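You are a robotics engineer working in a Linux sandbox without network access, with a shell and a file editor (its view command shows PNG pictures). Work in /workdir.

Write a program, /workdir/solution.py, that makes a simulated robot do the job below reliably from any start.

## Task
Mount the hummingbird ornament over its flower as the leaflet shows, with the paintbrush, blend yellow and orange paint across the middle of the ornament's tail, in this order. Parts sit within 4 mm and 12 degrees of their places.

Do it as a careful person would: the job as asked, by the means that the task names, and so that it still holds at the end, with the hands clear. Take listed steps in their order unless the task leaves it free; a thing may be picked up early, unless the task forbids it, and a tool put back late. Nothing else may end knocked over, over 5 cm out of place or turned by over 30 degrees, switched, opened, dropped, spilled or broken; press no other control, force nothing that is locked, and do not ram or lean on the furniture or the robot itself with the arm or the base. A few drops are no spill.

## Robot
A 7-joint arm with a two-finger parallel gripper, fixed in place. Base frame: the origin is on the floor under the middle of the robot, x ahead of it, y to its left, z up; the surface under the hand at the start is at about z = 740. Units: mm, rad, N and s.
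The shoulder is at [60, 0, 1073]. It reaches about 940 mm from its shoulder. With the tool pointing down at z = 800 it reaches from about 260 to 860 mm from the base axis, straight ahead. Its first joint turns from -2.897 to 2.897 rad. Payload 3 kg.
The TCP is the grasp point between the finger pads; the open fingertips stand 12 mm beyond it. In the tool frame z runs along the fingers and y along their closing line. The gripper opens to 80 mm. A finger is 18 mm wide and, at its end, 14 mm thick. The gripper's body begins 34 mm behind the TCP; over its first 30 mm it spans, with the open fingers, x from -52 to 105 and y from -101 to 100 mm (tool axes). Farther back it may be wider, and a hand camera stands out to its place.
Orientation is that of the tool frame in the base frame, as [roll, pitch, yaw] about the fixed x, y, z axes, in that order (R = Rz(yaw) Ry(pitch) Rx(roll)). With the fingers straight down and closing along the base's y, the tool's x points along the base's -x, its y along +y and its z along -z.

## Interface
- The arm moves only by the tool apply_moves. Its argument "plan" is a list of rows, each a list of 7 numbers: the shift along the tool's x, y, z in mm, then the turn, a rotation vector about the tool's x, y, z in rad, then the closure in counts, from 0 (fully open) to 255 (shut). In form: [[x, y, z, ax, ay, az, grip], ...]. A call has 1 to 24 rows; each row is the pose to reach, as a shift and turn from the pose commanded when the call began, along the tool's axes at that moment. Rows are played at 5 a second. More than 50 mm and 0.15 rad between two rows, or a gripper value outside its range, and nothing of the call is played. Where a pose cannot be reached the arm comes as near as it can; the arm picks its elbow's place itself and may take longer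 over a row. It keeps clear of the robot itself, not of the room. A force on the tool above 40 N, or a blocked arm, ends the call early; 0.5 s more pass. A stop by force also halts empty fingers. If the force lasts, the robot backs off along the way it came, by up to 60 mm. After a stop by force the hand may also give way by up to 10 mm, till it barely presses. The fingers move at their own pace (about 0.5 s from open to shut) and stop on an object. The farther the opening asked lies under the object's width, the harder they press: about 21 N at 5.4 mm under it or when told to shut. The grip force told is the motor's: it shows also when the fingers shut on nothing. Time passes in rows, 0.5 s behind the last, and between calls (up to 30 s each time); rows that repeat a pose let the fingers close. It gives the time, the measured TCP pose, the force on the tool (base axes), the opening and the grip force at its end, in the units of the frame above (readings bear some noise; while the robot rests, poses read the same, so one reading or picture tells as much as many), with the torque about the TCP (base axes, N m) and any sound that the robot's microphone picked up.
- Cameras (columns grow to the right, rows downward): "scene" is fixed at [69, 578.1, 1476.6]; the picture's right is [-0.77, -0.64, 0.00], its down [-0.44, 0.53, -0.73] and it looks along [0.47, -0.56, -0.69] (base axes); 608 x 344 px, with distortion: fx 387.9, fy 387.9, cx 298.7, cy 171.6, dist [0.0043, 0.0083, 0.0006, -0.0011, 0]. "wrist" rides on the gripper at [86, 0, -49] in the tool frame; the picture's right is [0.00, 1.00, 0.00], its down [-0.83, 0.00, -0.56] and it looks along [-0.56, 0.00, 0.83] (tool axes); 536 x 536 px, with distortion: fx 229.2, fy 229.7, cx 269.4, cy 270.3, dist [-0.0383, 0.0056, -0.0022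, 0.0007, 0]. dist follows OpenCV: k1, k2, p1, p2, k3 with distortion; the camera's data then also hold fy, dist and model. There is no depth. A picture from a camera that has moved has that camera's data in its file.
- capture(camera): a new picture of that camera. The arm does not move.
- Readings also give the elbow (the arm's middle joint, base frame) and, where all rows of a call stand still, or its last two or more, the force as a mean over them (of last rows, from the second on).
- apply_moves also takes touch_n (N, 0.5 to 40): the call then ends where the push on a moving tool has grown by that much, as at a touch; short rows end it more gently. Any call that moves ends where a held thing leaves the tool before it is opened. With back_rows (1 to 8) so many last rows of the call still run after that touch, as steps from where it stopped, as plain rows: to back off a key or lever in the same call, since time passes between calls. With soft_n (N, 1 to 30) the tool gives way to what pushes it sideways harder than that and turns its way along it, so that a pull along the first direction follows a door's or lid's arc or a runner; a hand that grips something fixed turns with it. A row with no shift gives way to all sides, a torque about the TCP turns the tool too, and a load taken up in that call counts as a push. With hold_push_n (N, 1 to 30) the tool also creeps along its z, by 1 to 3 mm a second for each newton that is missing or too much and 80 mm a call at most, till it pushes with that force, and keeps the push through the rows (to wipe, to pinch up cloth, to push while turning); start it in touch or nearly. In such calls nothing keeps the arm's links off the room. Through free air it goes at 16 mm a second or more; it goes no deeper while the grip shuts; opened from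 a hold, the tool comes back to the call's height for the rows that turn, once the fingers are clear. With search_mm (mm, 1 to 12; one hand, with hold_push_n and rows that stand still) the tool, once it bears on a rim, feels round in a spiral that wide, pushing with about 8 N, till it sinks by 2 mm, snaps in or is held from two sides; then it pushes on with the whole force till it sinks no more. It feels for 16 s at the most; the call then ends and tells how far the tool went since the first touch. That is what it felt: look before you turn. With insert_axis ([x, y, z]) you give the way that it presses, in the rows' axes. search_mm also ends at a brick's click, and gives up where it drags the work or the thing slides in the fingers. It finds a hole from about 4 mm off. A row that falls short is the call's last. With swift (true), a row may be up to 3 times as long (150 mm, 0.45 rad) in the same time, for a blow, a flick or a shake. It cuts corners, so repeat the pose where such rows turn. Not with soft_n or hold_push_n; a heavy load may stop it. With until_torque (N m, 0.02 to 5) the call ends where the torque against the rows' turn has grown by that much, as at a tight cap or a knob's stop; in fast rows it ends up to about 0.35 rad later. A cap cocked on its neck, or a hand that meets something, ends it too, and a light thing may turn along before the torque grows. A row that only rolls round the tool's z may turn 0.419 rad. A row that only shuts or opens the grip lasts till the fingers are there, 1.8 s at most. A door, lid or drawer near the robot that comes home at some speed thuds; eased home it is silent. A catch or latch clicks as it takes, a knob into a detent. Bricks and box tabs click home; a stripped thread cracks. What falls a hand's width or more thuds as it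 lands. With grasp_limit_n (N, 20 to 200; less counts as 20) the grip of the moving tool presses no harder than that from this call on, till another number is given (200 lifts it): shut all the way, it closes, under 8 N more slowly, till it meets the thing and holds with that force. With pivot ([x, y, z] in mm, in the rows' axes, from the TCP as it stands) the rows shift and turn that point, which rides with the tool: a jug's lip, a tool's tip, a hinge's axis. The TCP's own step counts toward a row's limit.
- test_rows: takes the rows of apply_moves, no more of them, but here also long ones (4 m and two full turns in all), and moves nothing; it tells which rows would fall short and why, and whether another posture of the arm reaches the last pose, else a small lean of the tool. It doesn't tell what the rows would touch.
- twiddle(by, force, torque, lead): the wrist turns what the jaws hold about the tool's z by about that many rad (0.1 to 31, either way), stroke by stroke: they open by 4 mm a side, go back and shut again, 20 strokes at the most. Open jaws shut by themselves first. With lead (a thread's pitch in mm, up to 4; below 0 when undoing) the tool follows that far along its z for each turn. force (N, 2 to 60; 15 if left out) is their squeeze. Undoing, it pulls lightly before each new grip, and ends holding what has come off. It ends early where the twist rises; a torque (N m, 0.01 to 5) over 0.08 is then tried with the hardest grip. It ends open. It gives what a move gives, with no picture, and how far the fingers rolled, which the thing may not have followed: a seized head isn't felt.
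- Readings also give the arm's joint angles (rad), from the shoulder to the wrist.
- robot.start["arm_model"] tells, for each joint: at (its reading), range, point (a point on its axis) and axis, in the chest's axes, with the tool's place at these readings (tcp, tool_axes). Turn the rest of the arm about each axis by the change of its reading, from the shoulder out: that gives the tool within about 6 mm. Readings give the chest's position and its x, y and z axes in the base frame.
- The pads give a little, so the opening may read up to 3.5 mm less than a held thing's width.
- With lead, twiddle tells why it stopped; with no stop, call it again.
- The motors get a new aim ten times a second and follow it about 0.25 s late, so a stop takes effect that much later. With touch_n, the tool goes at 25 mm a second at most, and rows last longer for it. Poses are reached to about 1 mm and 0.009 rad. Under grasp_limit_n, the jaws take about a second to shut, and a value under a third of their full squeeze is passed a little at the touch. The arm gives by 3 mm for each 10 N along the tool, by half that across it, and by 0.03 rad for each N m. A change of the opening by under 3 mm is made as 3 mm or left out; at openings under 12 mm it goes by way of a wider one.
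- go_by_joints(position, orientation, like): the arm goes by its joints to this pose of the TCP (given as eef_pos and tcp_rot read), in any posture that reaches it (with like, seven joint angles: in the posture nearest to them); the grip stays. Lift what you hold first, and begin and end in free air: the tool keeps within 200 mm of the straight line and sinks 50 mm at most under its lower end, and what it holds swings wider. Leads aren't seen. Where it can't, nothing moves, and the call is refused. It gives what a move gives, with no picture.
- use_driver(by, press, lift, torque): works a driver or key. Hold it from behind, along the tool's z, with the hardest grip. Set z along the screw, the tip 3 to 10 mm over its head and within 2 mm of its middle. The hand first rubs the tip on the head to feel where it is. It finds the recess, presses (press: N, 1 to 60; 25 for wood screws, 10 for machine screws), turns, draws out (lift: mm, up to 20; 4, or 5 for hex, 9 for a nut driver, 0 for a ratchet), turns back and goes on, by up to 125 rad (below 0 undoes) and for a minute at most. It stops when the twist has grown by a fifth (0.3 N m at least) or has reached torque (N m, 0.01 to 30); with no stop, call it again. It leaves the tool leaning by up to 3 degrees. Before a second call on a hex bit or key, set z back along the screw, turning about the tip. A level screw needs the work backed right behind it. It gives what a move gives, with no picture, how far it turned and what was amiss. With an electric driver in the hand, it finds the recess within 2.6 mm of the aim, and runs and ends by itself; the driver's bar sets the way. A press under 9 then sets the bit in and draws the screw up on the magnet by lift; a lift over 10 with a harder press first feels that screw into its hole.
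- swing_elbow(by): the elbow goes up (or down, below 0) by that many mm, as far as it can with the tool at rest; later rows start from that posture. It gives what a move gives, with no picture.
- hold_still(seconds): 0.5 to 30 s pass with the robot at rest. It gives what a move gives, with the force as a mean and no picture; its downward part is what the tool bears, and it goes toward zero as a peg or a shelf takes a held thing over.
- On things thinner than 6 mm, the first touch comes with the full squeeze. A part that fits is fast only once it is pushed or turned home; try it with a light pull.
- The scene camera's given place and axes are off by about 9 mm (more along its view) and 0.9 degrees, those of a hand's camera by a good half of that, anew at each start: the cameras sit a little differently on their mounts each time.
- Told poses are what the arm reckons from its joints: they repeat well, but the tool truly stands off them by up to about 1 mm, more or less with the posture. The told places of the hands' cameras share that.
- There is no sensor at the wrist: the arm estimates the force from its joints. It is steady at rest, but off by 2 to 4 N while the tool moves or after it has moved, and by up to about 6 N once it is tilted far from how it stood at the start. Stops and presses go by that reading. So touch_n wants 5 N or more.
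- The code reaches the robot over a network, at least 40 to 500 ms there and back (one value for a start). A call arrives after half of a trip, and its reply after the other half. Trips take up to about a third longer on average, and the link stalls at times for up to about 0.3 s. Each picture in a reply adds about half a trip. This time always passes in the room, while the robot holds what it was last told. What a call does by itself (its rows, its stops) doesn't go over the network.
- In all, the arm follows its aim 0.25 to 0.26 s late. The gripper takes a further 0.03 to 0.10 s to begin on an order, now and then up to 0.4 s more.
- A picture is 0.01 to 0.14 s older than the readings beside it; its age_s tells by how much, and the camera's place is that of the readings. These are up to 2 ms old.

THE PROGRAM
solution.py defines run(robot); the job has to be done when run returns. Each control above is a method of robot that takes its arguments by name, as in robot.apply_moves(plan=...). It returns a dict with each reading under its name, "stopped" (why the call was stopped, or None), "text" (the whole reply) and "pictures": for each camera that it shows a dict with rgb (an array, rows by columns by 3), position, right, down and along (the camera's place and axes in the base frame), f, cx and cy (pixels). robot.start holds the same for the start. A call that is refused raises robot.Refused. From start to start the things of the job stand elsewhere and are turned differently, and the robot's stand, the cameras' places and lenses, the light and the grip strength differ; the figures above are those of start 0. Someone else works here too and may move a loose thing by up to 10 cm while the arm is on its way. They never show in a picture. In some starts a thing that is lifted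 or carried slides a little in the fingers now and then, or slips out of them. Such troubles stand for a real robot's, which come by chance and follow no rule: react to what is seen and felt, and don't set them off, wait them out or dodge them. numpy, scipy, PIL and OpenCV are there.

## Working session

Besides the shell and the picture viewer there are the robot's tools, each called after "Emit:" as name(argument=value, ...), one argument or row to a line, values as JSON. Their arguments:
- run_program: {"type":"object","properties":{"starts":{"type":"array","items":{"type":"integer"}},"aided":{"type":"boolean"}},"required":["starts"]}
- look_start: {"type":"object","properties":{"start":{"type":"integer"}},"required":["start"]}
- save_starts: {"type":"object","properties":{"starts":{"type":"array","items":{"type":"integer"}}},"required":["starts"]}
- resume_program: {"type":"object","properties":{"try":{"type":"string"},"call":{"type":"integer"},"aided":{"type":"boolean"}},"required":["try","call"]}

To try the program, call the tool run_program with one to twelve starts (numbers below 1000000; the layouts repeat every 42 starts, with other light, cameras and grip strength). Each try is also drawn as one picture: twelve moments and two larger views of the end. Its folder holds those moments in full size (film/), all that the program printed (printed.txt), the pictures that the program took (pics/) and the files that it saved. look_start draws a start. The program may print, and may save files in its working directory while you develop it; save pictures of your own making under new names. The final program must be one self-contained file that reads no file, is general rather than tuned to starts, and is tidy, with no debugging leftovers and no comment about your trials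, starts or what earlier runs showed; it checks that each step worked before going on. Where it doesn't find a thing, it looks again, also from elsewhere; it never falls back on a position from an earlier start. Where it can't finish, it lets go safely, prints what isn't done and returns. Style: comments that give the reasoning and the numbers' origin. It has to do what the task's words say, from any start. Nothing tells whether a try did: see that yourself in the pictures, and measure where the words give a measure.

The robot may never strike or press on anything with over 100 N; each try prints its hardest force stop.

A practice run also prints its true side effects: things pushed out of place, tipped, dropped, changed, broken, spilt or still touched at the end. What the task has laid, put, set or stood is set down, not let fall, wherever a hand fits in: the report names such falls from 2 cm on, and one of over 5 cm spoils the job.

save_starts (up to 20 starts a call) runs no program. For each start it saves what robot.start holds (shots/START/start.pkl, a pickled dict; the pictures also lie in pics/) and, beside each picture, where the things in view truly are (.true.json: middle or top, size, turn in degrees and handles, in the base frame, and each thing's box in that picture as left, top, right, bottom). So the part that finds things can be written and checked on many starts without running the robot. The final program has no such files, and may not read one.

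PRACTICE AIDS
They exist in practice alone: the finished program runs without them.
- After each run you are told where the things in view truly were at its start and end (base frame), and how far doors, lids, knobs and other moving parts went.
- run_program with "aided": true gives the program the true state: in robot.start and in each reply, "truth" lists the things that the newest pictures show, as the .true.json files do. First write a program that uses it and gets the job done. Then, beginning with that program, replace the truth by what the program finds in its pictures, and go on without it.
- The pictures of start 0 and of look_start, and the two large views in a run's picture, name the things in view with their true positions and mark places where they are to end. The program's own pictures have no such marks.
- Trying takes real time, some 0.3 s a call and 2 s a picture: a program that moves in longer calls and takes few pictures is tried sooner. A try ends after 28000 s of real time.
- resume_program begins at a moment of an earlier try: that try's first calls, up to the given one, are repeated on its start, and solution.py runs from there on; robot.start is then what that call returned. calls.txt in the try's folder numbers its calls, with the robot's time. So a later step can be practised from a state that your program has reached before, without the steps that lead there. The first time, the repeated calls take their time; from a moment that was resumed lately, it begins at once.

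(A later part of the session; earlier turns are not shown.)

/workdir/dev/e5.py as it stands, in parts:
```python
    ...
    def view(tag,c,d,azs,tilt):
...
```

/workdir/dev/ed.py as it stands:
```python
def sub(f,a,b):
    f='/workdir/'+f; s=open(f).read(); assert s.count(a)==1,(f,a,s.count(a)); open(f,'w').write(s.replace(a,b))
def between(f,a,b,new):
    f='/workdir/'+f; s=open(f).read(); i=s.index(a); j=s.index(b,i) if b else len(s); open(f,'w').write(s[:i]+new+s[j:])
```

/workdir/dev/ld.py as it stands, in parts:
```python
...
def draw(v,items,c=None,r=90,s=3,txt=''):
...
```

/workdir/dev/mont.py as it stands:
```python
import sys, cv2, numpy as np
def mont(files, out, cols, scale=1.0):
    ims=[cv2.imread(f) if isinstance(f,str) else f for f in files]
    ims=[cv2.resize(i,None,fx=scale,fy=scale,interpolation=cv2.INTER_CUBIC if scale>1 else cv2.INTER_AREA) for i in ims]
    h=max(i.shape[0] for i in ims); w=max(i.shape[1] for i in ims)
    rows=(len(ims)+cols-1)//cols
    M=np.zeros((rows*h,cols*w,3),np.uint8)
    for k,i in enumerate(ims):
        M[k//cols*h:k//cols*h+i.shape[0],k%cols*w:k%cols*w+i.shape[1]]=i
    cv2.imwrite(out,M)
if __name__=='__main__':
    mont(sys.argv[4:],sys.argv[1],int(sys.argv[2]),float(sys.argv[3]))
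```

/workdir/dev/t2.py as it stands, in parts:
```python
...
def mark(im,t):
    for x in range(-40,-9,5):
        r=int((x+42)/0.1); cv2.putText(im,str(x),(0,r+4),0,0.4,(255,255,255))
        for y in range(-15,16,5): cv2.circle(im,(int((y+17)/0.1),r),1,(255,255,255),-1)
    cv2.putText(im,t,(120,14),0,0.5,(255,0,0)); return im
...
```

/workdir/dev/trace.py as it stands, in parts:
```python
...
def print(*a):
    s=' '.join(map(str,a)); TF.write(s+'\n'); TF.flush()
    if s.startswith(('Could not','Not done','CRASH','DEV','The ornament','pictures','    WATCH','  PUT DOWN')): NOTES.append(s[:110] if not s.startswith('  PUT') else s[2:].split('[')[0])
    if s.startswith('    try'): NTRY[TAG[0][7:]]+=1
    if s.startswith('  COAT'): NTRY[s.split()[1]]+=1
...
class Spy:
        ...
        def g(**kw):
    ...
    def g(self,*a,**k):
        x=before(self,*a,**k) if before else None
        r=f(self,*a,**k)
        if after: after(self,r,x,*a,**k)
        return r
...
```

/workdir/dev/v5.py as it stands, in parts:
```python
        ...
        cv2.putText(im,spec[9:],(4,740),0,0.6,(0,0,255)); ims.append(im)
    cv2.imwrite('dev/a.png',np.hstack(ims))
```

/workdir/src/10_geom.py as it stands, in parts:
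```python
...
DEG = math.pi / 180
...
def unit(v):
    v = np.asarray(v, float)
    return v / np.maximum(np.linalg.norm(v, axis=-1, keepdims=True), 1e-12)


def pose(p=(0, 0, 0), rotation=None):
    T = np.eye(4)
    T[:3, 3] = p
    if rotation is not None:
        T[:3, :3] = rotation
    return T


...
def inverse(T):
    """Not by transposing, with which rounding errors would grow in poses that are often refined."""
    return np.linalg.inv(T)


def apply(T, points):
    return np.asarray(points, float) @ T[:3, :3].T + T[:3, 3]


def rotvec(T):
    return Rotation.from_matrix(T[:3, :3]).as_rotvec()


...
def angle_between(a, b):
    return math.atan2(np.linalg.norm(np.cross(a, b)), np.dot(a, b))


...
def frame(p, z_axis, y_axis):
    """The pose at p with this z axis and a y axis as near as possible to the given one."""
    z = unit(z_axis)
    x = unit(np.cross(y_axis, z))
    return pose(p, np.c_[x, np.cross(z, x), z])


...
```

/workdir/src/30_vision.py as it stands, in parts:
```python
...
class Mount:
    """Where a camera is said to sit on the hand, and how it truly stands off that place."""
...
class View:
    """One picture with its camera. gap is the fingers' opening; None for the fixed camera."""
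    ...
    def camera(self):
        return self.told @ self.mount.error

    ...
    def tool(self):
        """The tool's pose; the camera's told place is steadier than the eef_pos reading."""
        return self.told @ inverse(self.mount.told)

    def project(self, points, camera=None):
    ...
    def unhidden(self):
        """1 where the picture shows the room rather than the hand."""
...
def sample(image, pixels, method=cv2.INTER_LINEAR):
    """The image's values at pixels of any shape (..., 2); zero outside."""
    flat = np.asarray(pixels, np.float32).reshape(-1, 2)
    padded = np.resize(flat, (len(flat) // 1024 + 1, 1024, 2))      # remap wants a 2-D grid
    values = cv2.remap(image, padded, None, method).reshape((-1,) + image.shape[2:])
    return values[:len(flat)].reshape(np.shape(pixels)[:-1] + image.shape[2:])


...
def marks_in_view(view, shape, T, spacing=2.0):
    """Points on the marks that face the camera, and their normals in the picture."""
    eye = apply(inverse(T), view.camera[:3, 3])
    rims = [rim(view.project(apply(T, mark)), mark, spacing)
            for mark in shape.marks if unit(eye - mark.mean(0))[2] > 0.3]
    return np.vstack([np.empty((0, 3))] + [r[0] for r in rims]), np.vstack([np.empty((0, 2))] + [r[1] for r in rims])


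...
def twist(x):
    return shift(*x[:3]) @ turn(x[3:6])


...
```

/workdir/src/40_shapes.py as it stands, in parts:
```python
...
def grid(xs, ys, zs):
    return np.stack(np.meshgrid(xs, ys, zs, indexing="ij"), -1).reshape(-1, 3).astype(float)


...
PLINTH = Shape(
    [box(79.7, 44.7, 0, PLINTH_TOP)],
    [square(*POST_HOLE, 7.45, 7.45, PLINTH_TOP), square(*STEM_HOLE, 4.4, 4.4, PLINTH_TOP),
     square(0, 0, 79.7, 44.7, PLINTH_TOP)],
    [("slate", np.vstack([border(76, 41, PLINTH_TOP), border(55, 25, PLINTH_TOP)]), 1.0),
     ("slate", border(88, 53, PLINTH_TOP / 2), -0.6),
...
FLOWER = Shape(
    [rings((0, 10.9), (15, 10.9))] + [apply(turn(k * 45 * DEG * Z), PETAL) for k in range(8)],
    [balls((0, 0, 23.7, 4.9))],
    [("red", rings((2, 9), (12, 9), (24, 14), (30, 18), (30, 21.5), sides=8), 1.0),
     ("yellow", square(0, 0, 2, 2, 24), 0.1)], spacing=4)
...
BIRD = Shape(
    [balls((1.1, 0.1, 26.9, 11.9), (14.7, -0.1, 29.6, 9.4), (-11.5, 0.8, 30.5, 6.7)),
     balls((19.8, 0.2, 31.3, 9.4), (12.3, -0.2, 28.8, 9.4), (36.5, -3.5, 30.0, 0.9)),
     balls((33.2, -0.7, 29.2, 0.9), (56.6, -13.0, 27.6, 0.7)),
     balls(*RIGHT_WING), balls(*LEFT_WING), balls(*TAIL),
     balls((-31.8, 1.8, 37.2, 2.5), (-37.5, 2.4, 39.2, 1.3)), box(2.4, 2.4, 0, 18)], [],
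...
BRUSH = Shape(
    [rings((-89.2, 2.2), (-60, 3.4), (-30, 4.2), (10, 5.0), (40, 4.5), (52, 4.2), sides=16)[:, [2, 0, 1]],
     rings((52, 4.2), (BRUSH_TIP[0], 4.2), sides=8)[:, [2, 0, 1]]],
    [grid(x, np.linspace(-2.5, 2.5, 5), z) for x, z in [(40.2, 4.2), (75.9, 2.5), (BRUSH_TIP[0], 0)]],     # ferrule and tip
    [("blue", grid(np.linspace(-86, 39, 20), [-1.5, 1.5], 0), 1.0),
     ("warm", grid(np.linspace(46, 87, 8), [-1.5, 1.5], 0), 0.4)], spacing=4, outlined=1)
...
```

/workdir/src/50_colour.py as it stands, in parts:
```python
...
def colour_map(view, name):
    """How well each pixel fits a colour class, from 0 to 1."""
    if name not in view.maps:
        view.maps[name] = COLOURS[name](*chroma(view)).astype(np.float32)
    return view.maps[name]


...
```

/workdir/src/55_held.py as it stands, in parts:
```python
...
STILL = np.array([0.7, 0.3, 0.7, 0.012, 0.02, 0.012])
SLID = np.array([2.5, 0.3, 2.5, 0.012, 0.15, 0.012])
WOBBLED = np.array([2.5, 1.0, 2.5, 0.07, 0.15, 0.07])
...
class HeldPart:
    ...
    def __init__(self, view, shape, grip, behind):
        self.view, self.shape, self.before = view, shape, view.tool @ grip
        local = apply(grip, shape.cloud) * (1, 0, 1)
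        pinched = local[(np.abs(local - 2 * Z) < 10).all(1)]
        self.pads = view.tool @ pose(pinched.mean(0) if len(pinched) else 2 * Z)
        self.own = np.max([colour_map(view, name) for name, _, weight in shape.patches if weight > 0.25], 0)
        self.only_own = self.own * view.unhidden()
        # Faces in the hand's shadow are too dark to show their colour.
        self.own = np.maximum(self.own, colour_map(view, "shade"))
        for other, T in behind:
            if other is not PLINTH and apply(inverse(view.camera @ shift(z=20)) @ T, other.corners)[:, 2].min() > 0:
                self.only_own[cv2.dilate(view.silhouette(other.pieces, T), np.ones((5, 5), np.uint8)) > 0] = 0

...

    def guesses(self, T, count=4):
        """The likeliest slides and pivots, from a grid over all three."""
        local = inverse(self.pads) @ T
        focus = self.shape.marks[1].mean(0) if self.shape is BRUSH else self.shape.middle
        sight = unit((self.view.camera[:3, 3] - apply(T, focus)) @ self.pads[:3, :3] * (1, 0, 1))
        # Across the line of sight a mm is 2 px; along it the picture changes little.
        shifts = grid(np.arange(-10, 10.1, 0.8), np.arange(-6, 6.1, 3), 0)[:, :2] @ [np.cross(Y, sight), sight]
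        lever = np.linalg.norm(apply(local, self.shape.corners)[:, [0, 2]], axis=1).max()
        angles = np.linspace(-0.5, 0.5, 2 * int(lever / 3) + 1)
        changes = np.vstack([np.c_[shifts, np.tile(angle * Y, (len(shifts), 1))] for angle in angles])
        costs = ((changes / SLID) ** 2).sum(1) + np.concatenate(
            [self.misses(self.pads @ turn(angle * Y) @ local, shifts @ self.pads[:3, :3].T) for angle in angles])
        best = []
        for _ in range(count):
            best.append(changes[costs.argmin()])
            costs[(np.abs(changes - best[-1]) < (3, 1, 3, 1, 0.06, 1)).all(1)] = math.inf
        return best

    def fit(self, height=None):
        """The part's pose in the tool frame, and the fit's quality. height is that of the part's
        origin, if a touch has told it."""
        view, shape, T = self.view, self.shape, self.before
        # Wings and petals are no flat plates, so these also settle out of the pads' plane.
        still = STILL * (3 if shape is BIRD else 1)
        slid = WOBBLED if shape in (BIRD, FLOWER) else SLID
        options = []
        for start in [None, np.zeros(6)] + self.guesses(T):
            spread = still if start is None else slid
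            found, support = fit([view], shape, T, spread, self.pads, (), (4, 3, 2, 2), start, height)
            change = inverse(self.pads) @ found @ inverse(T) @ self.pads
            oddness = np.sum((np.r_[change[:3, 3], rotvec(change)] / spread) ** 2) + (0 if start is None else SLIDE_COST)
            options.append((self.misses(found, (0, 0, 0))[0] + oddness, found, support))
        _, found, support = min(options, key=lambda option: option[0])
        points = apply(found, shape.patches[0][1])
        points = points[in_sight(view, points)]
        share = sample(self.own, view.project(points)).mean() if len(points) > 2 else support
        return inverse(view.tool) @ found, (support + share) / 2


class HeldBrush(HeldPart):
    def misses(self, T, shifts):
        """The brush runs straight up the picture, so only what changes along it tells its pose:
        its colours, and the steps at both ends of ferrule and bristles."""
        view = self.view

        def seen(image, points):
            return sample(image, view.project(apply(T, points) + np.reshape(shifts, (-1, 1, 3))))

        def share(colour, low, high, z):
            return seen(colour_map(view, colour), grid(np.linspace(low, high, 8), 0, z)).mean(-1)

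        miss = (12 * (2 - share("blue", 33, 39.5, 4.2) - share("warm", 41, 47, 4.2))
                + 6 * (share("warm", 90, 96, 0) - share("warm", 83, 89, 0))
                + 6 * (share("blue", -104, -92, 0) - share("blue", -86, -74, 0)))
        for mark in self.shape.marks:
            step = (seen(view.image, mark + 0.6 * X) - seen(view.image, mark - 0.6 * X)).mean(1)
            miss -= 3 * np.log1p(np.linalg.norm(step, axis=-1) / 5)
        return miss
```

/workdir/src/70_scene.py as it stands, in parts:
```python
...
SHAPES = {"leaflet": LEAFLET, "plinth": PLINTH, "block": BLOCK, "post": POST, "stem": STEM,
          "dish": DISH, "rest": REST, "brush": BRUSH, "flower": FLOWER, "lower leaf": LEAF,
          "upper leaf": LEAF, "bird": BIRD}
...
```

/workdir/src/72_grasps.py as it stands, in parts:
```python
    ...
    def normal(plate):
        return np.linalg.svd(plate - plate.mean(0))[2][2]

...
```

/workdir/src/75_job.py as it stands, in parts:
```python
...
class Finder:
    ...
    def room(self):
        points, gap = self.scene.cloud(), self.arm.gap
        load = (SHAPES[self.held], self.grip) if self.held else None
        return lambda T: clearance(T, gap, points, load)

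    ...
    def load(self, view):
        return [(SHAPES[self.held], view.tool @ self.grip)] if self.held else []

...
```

```bash
cd /workdir && cp -r src src_bak27 && python3 - <<'E'
exec(open('dev/ed.py').read())
f='src/55_held.py'
sub(f,'''        self.pads = view.tool @ pose(pinched.mean(0) if len(pinched) else 2 * Z)
''','''        self.pads = view.tool @ pose(pinched.mean(0) if len(pinched) else 2 * Z)
        # Wings and petals are no flat plates, so these also settle out of the pads' plane.
        self.slid = WOBBLED if shape in (BIRD, FLOWER) else SLID
''')
between(f,'    def guesses(self','        lever = ','''    def slides(self, T):
        """The shifts to be tried, in the pads' frame."""
        focus = self.shape.marks[1].mean(0) if self.shape is BRUSH else self.shape.middle
        sight = unit((self.view.camera[:3, 3] - apply(T, focus)) @ self.pads[:3, :3] * (1, 0, 1))
        # Across the line of sight a mm is 2 px; along it the picture changes little.
        return grid(np.arange(-10, 10.1, 0.8), np.arange(-6, 6.1, 3), 0)[:, :2] @ [np.cross(Y, sight), sight]

    def guesses(self, T, count=4):
        """The likeliest slides and pivots, from a grid over all three."""
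        local, shifts = inverse(self.pads) @ T, self.slides(T)
''')
sub(f,'((changes / SLID) ** 2)','((changes / self.slid) ** 2)')
sub(f,'''        # Wings and petals are no flat plates, so these also settle out of the pads' plane.
        still = STILL * (3 if shape is BIRD else 1)
        slid = WOBBLED if shape in (BIRD, FLOWER) else SLID
''','''        still = STILL * (3 if shape is BIRD else 1)
''')
sub(f,'still if start is None else slid','still if start is None else self.slid')
sub(f,'''class HeldBrush(HeldPart):''','''class HeldRod(HeldPart):
    """Post and stem may slide far along their length, and only their ends tell by how much."""

    def __init__(self, view, shape, grip, behind):
        super().__init__(view, shape, grip, behind)
        self.pads = frame(self.pads[:3, 3], self.before[:3, 2], view.tool[:3, 1])
        self.slid = SLID * (0.8, 1, 3, 1, 1, 1)

    def slides(self, T):
        return grid(np.arange(-4, 4.1, 2), 0, np.arange(-27, 27.1, 0.6))

    def misses(self, T, shifts):
        """The side that faces the camera has to show the rod's colour from end to end. An end's
        own face may not, since at a grazing angle it mirrors the room."""
        view, (half, _, length) = self.view, self.shape.corners.max(0)
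        T = frame(T[:3, 3], T[:3, 2], view.tool[:3, 1])
        eye = apply(inverse(T), view.camera[:3, 3])
        front, across = math.copysign(half, eye[0]), np.linspace(-0.5, 0.5, 3) * half

        def seen(image, points):
            pixels = view.project(apply(T, points) + np.reshape(shifts, (-1, 1, 3)))
            return sample(image, pixels), sample(view.unhidden(), pixels)

        def share(image, x, heights):
            return np.multiply(*seen(image, grid(x, across, heights))).mean(-1)

        def step(points, way):
            (a, shown), (b, _) = seen(view.image, points + way), seen(view.image, points - way)
            return np.mean(np.log1p(np.linalg.norm(a - b, axis=-1) / 5) * shown, axis=-1)

        miss = 15 * share(1 - self.own, front, np.linspace(5, length - 5, 16))
        miss -= 3 * sum(step(grid(front, y, np.linspace(5, length - 5, 12)), 0.6 * Y) for y in (-half, half))
        for end, out in [(0, -1), (length, 1)]:
            outer = -front if out * (eye[2] - end) > 0 else front       # the edge on the silhouette
            miss += 8 * share(1 - self.own, front, end - out * np.linspace(0.8, 4, 4))
            miss += 8 * share(self.only_own, outer, end + out * np.linspace(0.8, 4, 4))
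            miss -= sum(2 * step(grid(x, across, end), 0.6 * Z) for x in (front, outer))
        return miss


class HeldBrush(HeldPart):''')
sub('src/30_vision.py','unit(eye - mark.mean(0))[2] > 0.3]','unit(eye - mark.mean(0))[2] > 0.15]')
E
cat > dev/r2.py <<'E'
exec(open('/workdir/dev/ld.py').read())
R=pickle.load(open('dev/rods.pkl','rb')); rng=np.random.default_rng(1)
TN={'post':'oak post','stem':'flower stem'}
mode=sys.argv[1]; part=int(sys.argv[2]); bad=0
for i,l in enumerate(R):
    if i%2!=part: continue
    m=Mount(l['told']); m.error=l['error']; m.calibrated=True; m.table_colour=l['colour']
    v=View(l['pic'],m,l['last']['finger_gap']); sh=SHAPES[l['held']]; known=[(SHAPES[a],T) for a,T in l['poses'].items()]
    t=[x for x in l['truth'] if x['name']==TN[l['held']]]; P=[x for x in l['truth'] if x['name']=='slate plinth']
    def err(g):
        if not t: return np.zeros(3)
        d=apply(v.tool@g,sh.middle)-t[0]['centre']
        if P: d[:2]-=(apply(l['poses']['plinth'],PLINTH.middle)-P[0]['centre'])[:2]
        return d@v.tool[:3,:3]
    def ch(g,g0): d=g@inverse(g0); return f"{d[0,3]:5.1f}{d[2,3]:5.1f}{rotvec(d)[1]/DEG:5.1f}"
    g0=l['first']; g,q=HeldRod(v,sh,g0,known).fit()
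    s=f"{l['run']:9s}{l['k']:3d} {l['held']} prior{err(g0)[[0,2]].round(1)} new q{q:.2f} {ch(g,g0)} e{err(g)[[0,2]].round(1)} tilt {angle_between((v.tool@g)[:3,2],Z)/DEG:.0f}/{t[0]['tilt'] if t else -1}"
    if mode=='p':
        for _ in range(2):
            x=np.array([rng.normal()*1.5,0,rng.uniform(-8,18),0,rng.normal()*0.08,0])
            pads=HeldRod(v,sh,g,known).pads; pads=inverse(v.tool)@pads
            g1=pads@twist(x)@inverse(pads)@g; g2,q2=HeldRod(v,sh,g1,known).fit()
            tip=np.array([0,0,0 if (v.tool@g)[2,2]>0 else sh.corners[:,2].max()]); d=apply(g2,tip)-apply(g,tip)
            s+=f" | {x[2]:3.0f} q{q2:.2f} tip{d[0]:5.1f}{d[2]:5.1f} {rotvec(g2@inverse(g))[1]/DEG:4.1f}"
    print(s,flush=True)
E
(python3 dev/r2.py p 0 > dev/o0.txt & python3 dev/r2.py p 1 > dev/o1.txt; wait); sort dev/o0.txt dev/o1.txt | cut -c6-175
```

```text
tart3 18 post prior[-1.2 -0.1] new q0.97  -0.2  0.2  0.8 e[-1.1  0.1] tilt 1/0 |  17 q0.91 tip  1.8 -2.8  4.2 |   0 q0.98 tip -0.2  0.1  0.0
tart3 19 post prior[0.4 0.5] new q0.97  -0.2  0.2  0.8 e[0.4 0.7] tilt 0/1 |  17 q0.98 tip -0.3  0.1  0.0 |   0 q0.80 tip 11.3  0.4  7.6
tart3 20 post prior[0.2 0.3] new q0.98  -0.5  0.2  0.7 e[-0.   0.5] tilt 0/1 |   3 q0.88 tip  6.8  1.3  6.9 |  12 q0.88 tip  6.7  1.3  6.9
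tart3 26 stem prior[0.  0.2] new q0.97   0.0  0.6 -0.6 e[-0.1  0.8] tilt 1/2 |   3 q1.00 tip -1.2  0.1 -0.4 |  12 q1.00 tip -1.2  0.1 -0.4
tart3 27 stem prior[-0.6 -0.2] new q0.78  -0.3  1.6 11.9 e[1.7 1.4] tilt 12/2 |  12 q0.80 tip -0.0  0.1  0.4 |  -5 q0.80 tip -0.1  0.2  0.8
tart3 28 stem prior[-0.7  0.1] new q0.99   0.0  0.6 -0.7 e[-0.8  0.7] tilt 0/1 |  12 q1.00 tip -0.1  0.0 -0.0 |  -5 q1.00 tip -0.3  0.1  0.1
tart30 27 post prior[-0.3 -0.3] new q0.98  -0.4 -0.2  1.1 e[-0.3 -0.9] tilt 1/0 |  -1 q0.98 tip  0.3 -0.4  0.2 |   5 q0.98 tip  0.6 -1.3  1.2
tart30 28 post prior[-0.5 -1.7] new q0.98  -0.4 -0.2  0.8 e[-0.6 -2.2] tilt 0/1 |  -1 q0.97 tip  0.2 -0.3  0.1 |   5 q0.97 tip  0.5 -1.2  1.0
tart30 29 post prior[-0.1 -1.9] new q0.97  -0.4 -0.2  0.8 e[-0.2 -2.4] tilt 0/1 |  11 q0.97 tip  1.4  0.4 -1.0 |  -4 q0.97 tip  0.4 -0.9  0.8
tart30 55 post prior[-0.6 -1.1] new q0.98  -0.2  0.0  0.0 e[-0.8 -1. ] tilt 0/179 |  11 q0.98 tip -0.3  0.5 -0.6 |  -4 q0.98 tip  0.2 -0.4  0.5
tart30 56 post prior[-0.6 -1.1] new q0.99   0.0  0.1 -0.4 e[-0.8 -0.9] tilt 1/179 |   8 q0.98 tip -0.1  0.1 -0.1 |  16 q0.98 tip -0.2  0.4 -0.4
tart30 58 post prior[-1.4 -0.8] new q0.97  -0.1  0.0 -0.2 e[-1.6 -0.7] tilt 0/179 |   8 q0.95 tip  1.7 -3.4  3.8 |  16 q0.95 tip  1.7 -3.6  3.9
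tart10 17 post prior[-0.6  0.2] new q0.99   0.0 -0.4  0.3 e[-0.5 -0.2] tilt 1/0 |   4 q0.92 tip  1.9 -3.8  1.5 |  14 q1.00 tip  0.1 -0.0  0.7
tart10 18 post prior[-0.3  0.4] new q0.99   0.0 -0.4  0.4 e[-0.1 -0. ] tilt 2/2 |   4 q0.79 tip 14.5 -4.6 13.2 |  14 q0.99 tip  0.2 -0.1  0.9
tart10 19 post prior[-0.8  0.2] new q0.99   0.0 -0.4  0.3 e[-0.7 -0.2] tilt 2/2 |  14 q0.90 tip 11.3 -3.6 13.6 |  12 q0.91 tip 11.4 -3.6 13.9
tart10 37 stem prior[-1.6  0.2] new q0.99   0.3 -0.2  0.8 e[-1.2  0. ] tilt 1/0 |  14 q1.00 tip  0.5 -0.2  0.7 |  12 q0.98 tip  0.5 -0.1  1.7
tart10 38 stem prior[-2.5  0.2] new q0.99   0.3 -0.2  0.8 e[-2.  -0.1] tilt 0/1 |  10 q1.00 tip  0.4 -0.1  1.1 |  13 q0.99 tip  0.4 -0.2 -0.3
tart10 39 stem prior[-1.   0.1] new q0.93  -0.0  0.8  0.6 e[-0.9  0.9] tilt 1/1 |  10 q0.96 tip  1.0 -1.4  2.5 |  13 q0.92 tip -0.2  0.0 -1.0
tart17 17 post prior[-0.7  1.6] new q0.95  -1.7 -0.6  0.0 e[-2.5  0.9] tilt 0/1 |  14 q0.95 tip -0.0  0.0  0.0 |   4 q0.95 tip -0.1  0.0  0.0
tart17 18 post prior[-0.5  0.9] new q0.88  -0.5 -1.0 -0.7 e[-1.3 -0.1] tilt 1/1 |  14 q0.82 tip  9.1  1.4  8.1 |   4 q0.95 tip -0.1  0.5  0.8
tart17 19 post prior[0.1 0.6] new q0.94  -1.1 -0.8 -0.1 e[-1.  -0.2] tilt 0/1 |   9 q0.84 tip  5.6  1.7  6.8 |  -1 q0.95 tip -0.3  0.2  0.2
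tart17 25 stem prior[0.8 0.4] new q0.88  -0.1 -0.4  0.2 e[0.7 0.1] tilt 0/0 |   9 q0.85 tip  0.2 -0.2 -0.1 |  -1 q0.87 tip  0.8 -0.7 -0.4
tart17 26 stem prior[-0.5 -0.1] new q0.97   1.7  0.8  5.4 e[2.1 1.1] tilt 5/0 |  13 q0.99 tip -0.4 -0.0 -0.2 |   5 q0.99 tip  0.2 -0.1 -0.1
tart17 27 stem prior[0.7 0.1] new q1.00   0.6  1.0  4.7 e[2.1 1.5] tilt 5/0 |  13 q1.00 tip -0.1  0.0 -0.0 |   5 q1.00 tip  0.1 -0.0 -0.0
tart30 18 post prior[-1.1  0.2] new q1.00   0.3 -0.1  0.6 e[-0.6  0. ] tilt 1/0 |   7 q1.00 tip -0.1  0.0 -1.0 |  16 q1.00 tip  0.5 -0.3  2.5
tart30 19 post prior[-2.4  0.2] new q0.99   0.2 -0.1  0.7 e[-1.9  0. ] tilt 0/1 |   7 q0.81 tip 14.0 -3.8 12.4 |  16 q0.99 tip  0.7 -0.4  3.2
tart30 20 post prior[-1.9 -0.3] new q0.80   0.5  0.1 11.4 e[ 3.  -1.4] tilt 11/1 |   9 q0.80 tip -0.1  0.0 -0.6 |  -2 q0.80 tip -0.0  0.0 -0.2
tart30 28 stem prior[-1.5 -1.2] new q1.00   0.1  1.1  0.5 e[-1.3 -0.1] tilt 1/0 |   9 q1.00 tip -0.1  0.2  0.3 |  -2 q1.00 tip -0.3  0.3  0.4
tart30 29 stem prior[-1.9 -0.8] new q1.00   0.0  1.1  0.6 e[-1.8  0.3] tilt 1/1 |  13 q1.00 tip -0.8  0.6  0.8 |   0 q0.99 tip  0.4  0.3  0.9
tart30 30 stem prior[-2.3 -0.6] new q0.98   0.1  1.1  0.7 e[-2.   0.6] tilt 0/2 |  13 q0.99 tip -0.1  0.5  0.9 |   0 q0.97 tip  0.7  0.3  1.0
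tart6 18 post prior[-1. -0.] new q0.93  -0.1  0.5  0.1 e[-1.2  0.5] tilt 0/1 |   2 q1.00 tip -0.4  0.4  0.3 |   3 q0.93 tip -0.1  0.2  0.2
tart6 19 post prior[-0.9  0.6] new q0.93  -0.1  0.4  0.4 e[-0.8  1. ] tilt 1/1 |   2 q0.83 tip 12.3 -4.3 12.9 |   3 q0.82 tip 12.3 -4.3 12.3
tart6 20 post prior[-0.9  0.5] new q0.93  -0.1  0.5  0.4 e[-0.8  0.9] tilt 1/1 |   2 q0.82 tip 10.4 -3.3  9.5 |   3 q0.84 tip 10.6 -3.5 10.6
tart6 26 stem prior[-0.4 -0.1] new q0.92  -0.2 -0.0  0.2 e[-0.6 -0.1] tilt 0/1 |   2 q1.00 tip -1.2  1.5  1.5 |   3 q0.80 tip  2.8 -3.0  3.7
tart6 27 stem prior[ 0.2 -0.3] new q0.97  -0.3 -0.2  0.5 e[ 0.  -0.5] tilt 0/0 |  13 q0.85 tip 12.5 -0.8 16.2 |  -3 q0.97 tip -0.7  0.8  0.6
tart6 28 stem prior[0.3 0.1] new q0.97  -0.3 -0.1  0.7 e[0.2 0.1] tilt 0/0 |  13 q0.95 tip  7.7 -0.2  4.9 |  -3 q0.98 tip -1.0  1.2  1.1
tart44 18 post prior[-0.7 -0.2] new q0.92  -0.4 -0.2  0.6 e[-0.8 -0.4] tilt 1/0 |  -1 q0.97 tip -0.2  0.5  1.1 |  12 q0.93 tip -0.0  0.1  0.3
tart44 19 post prior[-0.2 -0.5] new q0.94  -0.3 -0.2  0.6 e[-0.3 -0.7] tilt 1/0 |  -1 q0.88 tip 13.1 -1.9 14.0 |  12 q0.85 tip 14.8 -4.9 15.7
tart44 20 post prior[-0.6  0.1] new q0.83  -1.4 -0.5 10.4 e[ 2.  -1.5] tilt 10/0 |   2 q0.85 tip  0.1  0.1  1.3 |   4 q0.86 tip  0.2  0.1  1.6
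tart44 27 stem prior[ 0.4 -0.2] new q0.98  -1.3 -0.2  1.2 e[-0.6 -0.4] tilt 1/0 |   2 q0.99 tip -0.1  0.1  0.3 |   4 q0.99 tip -0.1  0.1  0.4
tart44 28 stem prior[-0.7 -0.1] new q1.00  -0.5 -0.5  0.3 e[-1.2 -0.6] tilt 1/1 |  11 q1.00 tip -2.1  2.5  3.7 |   2 q1.00 tip -0.5  0.4  1.1
tart44 29 stem prior[0.3 0.4] new q1.00  -1.2 -0.2  0.8 e[-0.7  0.1] tilt 1/1 |  11 q1.00 tip -1.8  2.5  4.3 |   2 q1.00 tip -0.2  0.1  0.4
tart59 18 post prior[-0.8  0.3] new q0.97  -0.9  0.5  0.7 e[-1.4  0.9] tilt 1/0 |  -1 q0.97 tip -0.7  0.4  0.2 |   7 q0.75 tip  4.2 -6.2  2.2
tart59 19 post prior[-0.4 -0.3] new q0.94  -0.7  0.4  0.7 e[-0.8  0.2] tilt 0/1 |  -1 q0.94 tip -0.3  0.3  0.3 |   7 q0.86 tip  7.6  2.3  8.6
tart59 20 post prior[-0.2 -0.3] new q0.94  -0.8  0.4  0.6 e[-0.7  0.2] tilt 0/1 |  13 q0.86 tip  5.7  2.8  8.1 |  16 q0.86 tip  5.6  2.8  8.2
tart59 26 stem prior[-1.1 -1. ] new q0.89   0.3  1.1 -0.7 e[-0.9  0. ] tilt 1/1 |  13 q0.84 tip  4.4 -3.9  4.3 |  16 q0.85 tip  4.0 -3.6  4.5
tart59 27 stem prior[-0.6 -0.1] new q0.96   2.8  1.6  5.0 e[3.1 2.1] tilt 6/0 |  -6 q0.97 tip  0.7 -0.5 -0.2 |  -5 q0.97 tip  0.1 -0.0  0.0
tart59 28 stem prior[-0.6 -1.4] new q1.00   1.2  1.9  3.5 e[1.2 0.9] tilt 4/0 |  -6 q1.00 tip  0.3 -0.2 -0.1 |  -5 q1.00 tip -0.2  0.2  0.1
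tart56 18 post prior[ 0.3 -0.2] new q0.92  -0.5 -0.4  0.7 e[ 0.1 -0.6] tilt 1/0 |  -0 q0.93 tip -0.2  0.3  0.5 |  -4 q0.94 tip -0.1  0.4  0.8
tart56 19 post prior[-0.2 -0.2] new q0.74  -0.8 -0.0 13.9 e[ 4.3 -1.9] tilt 14/1 |  -0 q0.72 tip -0.2  0.1  0.2 |  -4 q0.68 tip  1.5 -2.5  2.3
tart56 20 post prior[ 0.5 -0. ] new q0.77  -0.1 -3.2 12.2 e[ 5.1 -4.7] tilt 13/2 |  -0 q0.77 tip  0.1 -0.0  1.0 |   2 q0.77 tip -0.1 -0.1 -1.7
tart56 30 stem prior[ 0.4 -0.2] new q0.93  -0.1 -0.3 -0.8 e[ 0.1 -0.5] tilt 1/1 |  -0 q0.97 tip  0.3 -0.1  2.1 |   2 q0.87 tip  1.9 -2.4  1.2
tart56 31 stem prior[-0.7  1.1] new q0.97  -1.4 -0.1  1.1 e[-1.8  1. ] tilt 1/1 |   2 q0.98 tip -0.0  0.0  0.0 |  10 q0.98 tip -0.1  0.2  0.4
tart56 32 stem prior[-0.2  0.8] new q1.00  -0.9 -0.4  0.6 e[-1.   0.4] tilt 3/2 |   2 q1.00 tip  0.0 -0.0 -0.1 |  10 q1.00 tip -0.2  0.2  0.5
tart66 15 post prior[-0.4 -0.2] new q0.96  -0.1  0.3 -0.1 e[-0.5  0.2] tilt 0/0 |   2 q0.96 tip -0.0  0.0  0.0 |  18 q0.95 tip -0.1  0.0  0.0
tart66 16 post prior[-0.3 -0.6] new q0.97  -0.1  0.3 -0.0 e[-0.4 -0.3] tilt 0/0 |   2 q0.98 tip -0.0  0.0  0.0 |  18 q0.86 tip 11.5 -1.7 13.7
tart66 17 post prior[0.1 0.2] new q0.98  -0.1  0.3 -0.0 e[0.1 0.5] tilt 0/0 |   9 q0.99 tip -0.0  0.0  0.0 |   5 q0.99 tip -0.1  0.0  0.0
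tart66 23 stem prior[-0.3  0.1] new q0.99  -0.1  0.2 -0.5 e[-0.5  0.4] tilt 1/0 |   9 q0.99 tip -0.2 -0.1 -2.2 |   5 q0.99 tip -0.1  0.0 -0.9
tart66 24 stem prior[-0.1  0.2] new q1.00  -0.1  0.1 -0.4 e[-0.3  0.3] tilt 0/0 |  17 q1.00 tip -0.2 -0.2 -2.9 |   4 q0.70 tip 19.0 -6.3 19.8
tart66 25 stem prior[0.3 0.1] new q1.00  -0.2  0.3 -0.6 e[0.1 0.4] tilt 0/0 |  17 q1.00 tip  1.0 -1.5 -0.5 |   4 q0.79 tip 14.6 -4.6 17.4
tart73 17 post prior[0.7 0.3] new q0.99  -0.2 -0.3 -0.2 e[0.4 0. ] tilt 0/1 |  -8 q0.99 tip  0.0 -0.0  0.1 |  14 q1.00 tip  0.6 -0.3  4.0
tart73 18 post prior[-0.3 -0.4] new q0.99  -0.2 -0.4  0.1 e[-0.5 -0.7] tilt 1/1 |  -8 q0.81 tip 10.3 -2.8  8.8 |  14 q1.00 tip  0.7 -0.4  4.4
tart73 19 post prior[-0.4  0.5] new q0.99  -0.1 -0.4  0.1 e[-0.5  0.1] tilt 1/1 |   8 q0.89 tip 10.1 -2.8 11.8 |  -7 q0.86 tip  9.9 -2.7 10.3
tart73 28 stem prior[-0.4  0.1] new q0.97  -0.4 -0.4 -1.2 e[-1.  -0.3] tilt 1/0 |   8 q0.97 tip -0.0  0.0  0.4 |  -7 q0.97 tip  0.1  0.0  2.2
tart73 29 stem prior[0.2 0.1] new q0.99  -0.5  0.1 -1.1 e[-0.6  0.2] tilt 0/1 |   4 q0.96 tip  0.2 -0.4  2.2 |   7 q0.95 tip  0.1 -0.6 -1.6
tart73 30 stem prior[ 0.6 -0.5] new q0.99  -0.5  0.0 -1.1 e[-0.2 -0.4] tilt 1/1 |   4 q0.97 tip  0.1 -0.3  2.1 |   7 q0.79 tip 13.4 -3.8 14.7
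tart74 18 post prior[-0.9 -0.6] new q0.95  -0.2 -0.0  0.3 e[-1.  -0.6] tilt 0/0 |   8 q0.95 tip  0.0  0.3  0.7 |   8 q0.95 tip -0.3  0.5  1.1
tart74 19 post prior[-0.7 -0.2] new q0.94  -0.3 -0.0  0.7 e[-0.7 -0.2] tilt 3/4 |   8 q0.79 tip 14.6 -6.4 14.0 |   8 q0.86 tip 11.3 -1.0 13.6
tart74 20 post prior[-0.7  0.3] new q0.94  -0.4 -0.0  0.8 e[-0.8  0.3] tilt 3/4 |  -1 q0.86 tip  8.8  0.4  7.4 |   6 q0.89 tip 10.0 -0.6 12.5
tart74 36 stem prior[-0.7 -0.5] new q0.98  -0.3  0.3  0.0 e[-1.  -0.2] tilt 0/0 |  -1 q1.00 tip -0.8  0.9  1.1 |   6 q1.00 tip -1.5  1.5  1.6
tart74 37 stem prior[-0.6 -0.3] new q0.99  -0.3  0.1  0.1 e[-0.9 -0.1] tilt 0/0 |   8 q1.00 tip -0.9  0.8  0.7 |  10 q1.00 tip -0.8  0.8  0.7
tart74 38 stem prior[-0.2 -0.7] new q0.94  -0.0 -0.0  0.4 e[-0.1 -0.7] tilt 0/0 |   8 q0.91 tip  7.7  0.5 12.9 |  10 q0.90 tip  7.7  0.5 12.8
tart75 17 post prior[0.1 0.3] new q0.97  -0.5  0.0  0.3 e[-0.3  0.3] tilt 0/0 |  17 q0.97 tip -0.2  0.1  0.1 |  -4 q0.97 tip -0.3  0.2  0.1
tart75 18 post prior[ 0.7 -0.3] new q0.96  -0.1 -0.1  0.4 e[ 0.7 -0.4] tilt 1/0 |  17 q0.96 tip -0.1  0.0  0.1 |  -4 q0.77 tip 13.5 -3.1 11.8
tart75 19 post prior[ 0.6 -0.2] new q0.95  -0.3 -0.0  0.4 e[ 0.5 -0.2] tilt 0/0 |  -5 q0.96 tip -0.1  0.1  0.1 |  -3 q0.96 tip -0.1  0.1  0.1
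tart75 30 stem prior[  3.7 -18.7] new q0.98  -1.2 12.9  1.3 e[ 2.7 -5.8] tilt 1/0 |  -5 q0.95 tip -3.6  4.3 -3.4 |  -3 q0.97 tip  0.1 -0.1 -0.0
tart75 31 stem prior[  4.1 -19.1] new q0.97  -3.6 14.8  3.4 e[ 1.2 -4.3] tilt 8/11 |  17 q0.96 tip  0.4 -0.4 -0.3 |   9 q0.97 tip -1.4  1.4  1.0
tart75 32 stem prior[  3.3 -19.1] new q0.95  -4.7 15.8  4.6 e[-0.5 -3.2] tilt 7/11 |  17 q0.95 tip  0.2 -0.2 -0.2 |   9 q0.97 tip -1.5  1.7  1.4
tart78 15 post prior[-1.4 -0.3] new q0.94  -0.6 -0.2  1.4 e[-1.4 -0.6] tilt 1/0 |  -7 q0.93 tip -0.0  0.1  0.3 |  -6 q0.93 tip -0.1  0.2  0.4
tart78 16 post prior[-1.8 -0.4] new q0.91  -0.1 -0.5  1.2 e[-1.5 -0.9] tilt 3/2 |  -7 q0.85 tip  9.5 -0.5  7.8 |  -6 q0.83 tip 10.1 -1.7  9.0
tart78 17 post prior[-1.5  0.1] new q0.78  -0.6 -0.4  9.4 e[ 1.5 -1.4] tilt 11/2 |  -1 q0.84 tip -0.6  1.6 -0.2 |  11 q0.83 tip  0.1 -0.1  0.6
tart78 28 stem prior[-0.9 -0.9] new q0.91  -0.2 -0.0  0.4 e[-1.  -0.9] tilt 1/0 |  -1 q0.99 tip -0.5  0.9  0.8 |  11 q0.97 tip -1.0  1.3  1.1
tart78 29 stem prior[-0.2 -0.2] new q0.93  -0.2  0.0  0.6 e[-0.2 -0.1] tilt 0/1 |  -7 q0.88 tip  8.2  0.7  5.4 |  -4 q0.87 tip  7.6  1.3  5.8
tart78 30 stem prior[-0.2 -0.4] new q1.00   1.1  0.5  4.7 e[1.9 0.3] tilt 4/1 |  -7 q1.00 tip  0.5 -0.5 -0.3 |  -4 q1.00 tip  0.1 -0.1 -0.0
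tart82 16 post prior[-0.4  0.1] new q1.00  -0.0 -0.2  0.3 e[-0.3 -0.1] tilt 1/0 |  -6 q1.00 tip -0.0  0.0  0.0 |   4 q0.81 tip  2.6 -4.1  1.9
tart82 17 post prior[ 0.2 -0.4] new q0.99  -0.1 -0.1  0.3 e[ 0.2 -0.5] tilt 0/0 |  -6 q0.82 tip 12.0 -2.4 11.3 |   4 q0.83 tip 12.0 -2.4 11.6
tart82 18 post prior[-0.   0.2] new q0.99  -0.1 -0.1  0.3 e[-0.   0.1] tilt 0/0 |  -7 q1.00 tip -0.0  0.0  0.0 |  -6 q1.00 tip -0.1  0.0  0.1
tart82 24 stem prior[-2.2 -0.4] new q0.99   0.1  0.3  0.3 e[-2.1 -0. ] tilt 1/0 |  -7 q1.00 tip -0.1  0.2  0.2 |  -6 q1.00 tip -0.2  0.2  0.3
tart82 25 stem prior[-0.8 -0.4] new q1.00  -0.1  0.5  0.7 e[-0.8  0.1] tilt 0/1 |   1 q1.00 tip  0.1  0.0  0.1 |   1 q1.00 tip -0.5  0.6  0.6
tart82 26 stem prior[-1.3 -0.5] new q0.99  -0.0  0.5  0.8 e[-1.1  0. ] tilt 0/1 |   1 q0.99 tip  0.1  0.0  0.2 |   1 q0.99 tip -0.5  0.6  0.7
tart95 16 post prior[-1.8  1. ] new q0.83  -0.5 -3.1  2.0 e[-1.4 -2.1] tilt 2/0 |  16 q0.80 tip  0.1  0.1  2.1 |  -5 q0.95 tip -1.8  2.9  0.3
tart95 17 post prior[-1.5  1.7] new q0.75  -0.6 -1.3 10.7 e[2.2 0.1] tilt 13/2 |  16 q0.83 tip  0.0  0.7  5.0 |  -5 q0.85 tip -1.8  3.2  2.0
tart95 18 post prior[-1.6  1.3] new q0.78   0.1 -1.2  8.2 e[ 1.8 -0.1] tilt 10/2 |   8 q0.79 tip  0.3 -0.0  3.5 |  13 q0.81 tip  0.1  0.1  1.6
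tart95 65 stem prior[1.  0.6] new q0.99  -0.3 -0.0 -0.9 e[0.5 0.6] tilt 1/1 |   8 q0.95 tip  0.6 -0.7  4.8 |  13 q0.96 tip  0.8 -0.7  4.6
tart95 66 stem prior[1.3 0.4] new q0.99  -0.3  0.0 -1.0 e[0.8 0.4] tilt 1/1 |   9 q0.99 tip -0.4  0.1 -0.0 |  -7 q0.94 tip -0.3  0.1 -0.0
tart95 67 stem prior[ 1.4 -0.3] new q0.99  -0.3  0.0 -1.0 e[ 0.9 -0.2] tilt 1/1 |   9 q0.99 tip -0.4  0.1 -0.1 |  -7 q0.83 tip 11.6 -1.3 12.4
```

```bash
cd /workdir && cat > dev/r3.py <<'E'
exec(open('/workdir/dev/ld.py').read())
R=pickle.load(open('dev/rods.pkl','rb')); ims=[];ms=[]
for spec in sys.argv[1:]:
    a,k=spec.split(':'); l=[x for x in R if x['run'].endswith('t'+a) and x['k']==int(k)][0]
    m=Mount(l['told']); m.error=l['error']; m.calibrated=True; m.table_colour=l['colour']
    v=View(l['pic'],m,l['last']['finger_gap']); sh=SHAPES[l['held']]
    g,q=HeldRod(v,sh,l['first'],[(SHAPES[a],T) for a,T in l['poses'].items()]).fit()
    im=draw(v,[(sh,v.tool@g)],c=(268,365),r=171,s=2.2,txt='')[:,290:-290].copy(); cv2.putText(im,spec,(4,740),0,0.6,(0,0,255)); ims.append(im)
    own=np.max([colour_map(v,n) for n,_,w in sh.patches if w>0.25],0)
    v.rgb=(255*np.dstack([own,colour_map(v,'shade'),1-v.unhidden()])).astype(np.uint8)
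    ms.append(draw(v,[],c=(268,365),r=171,s=1.1,txt='')[:,102:-102])
a=np.hstack(ims); b=np.hstack(ms); cv2.imwrite('dev/a.png',np.vstack([a,cv2.resize(b,(a.shape[1],b.shape[0]))]))
E
python3 dev/r3.py 3:27 17:26 59:27 56:19 95:16 95:17 78:17 75:30 82:17
```

```text
(no output)
```

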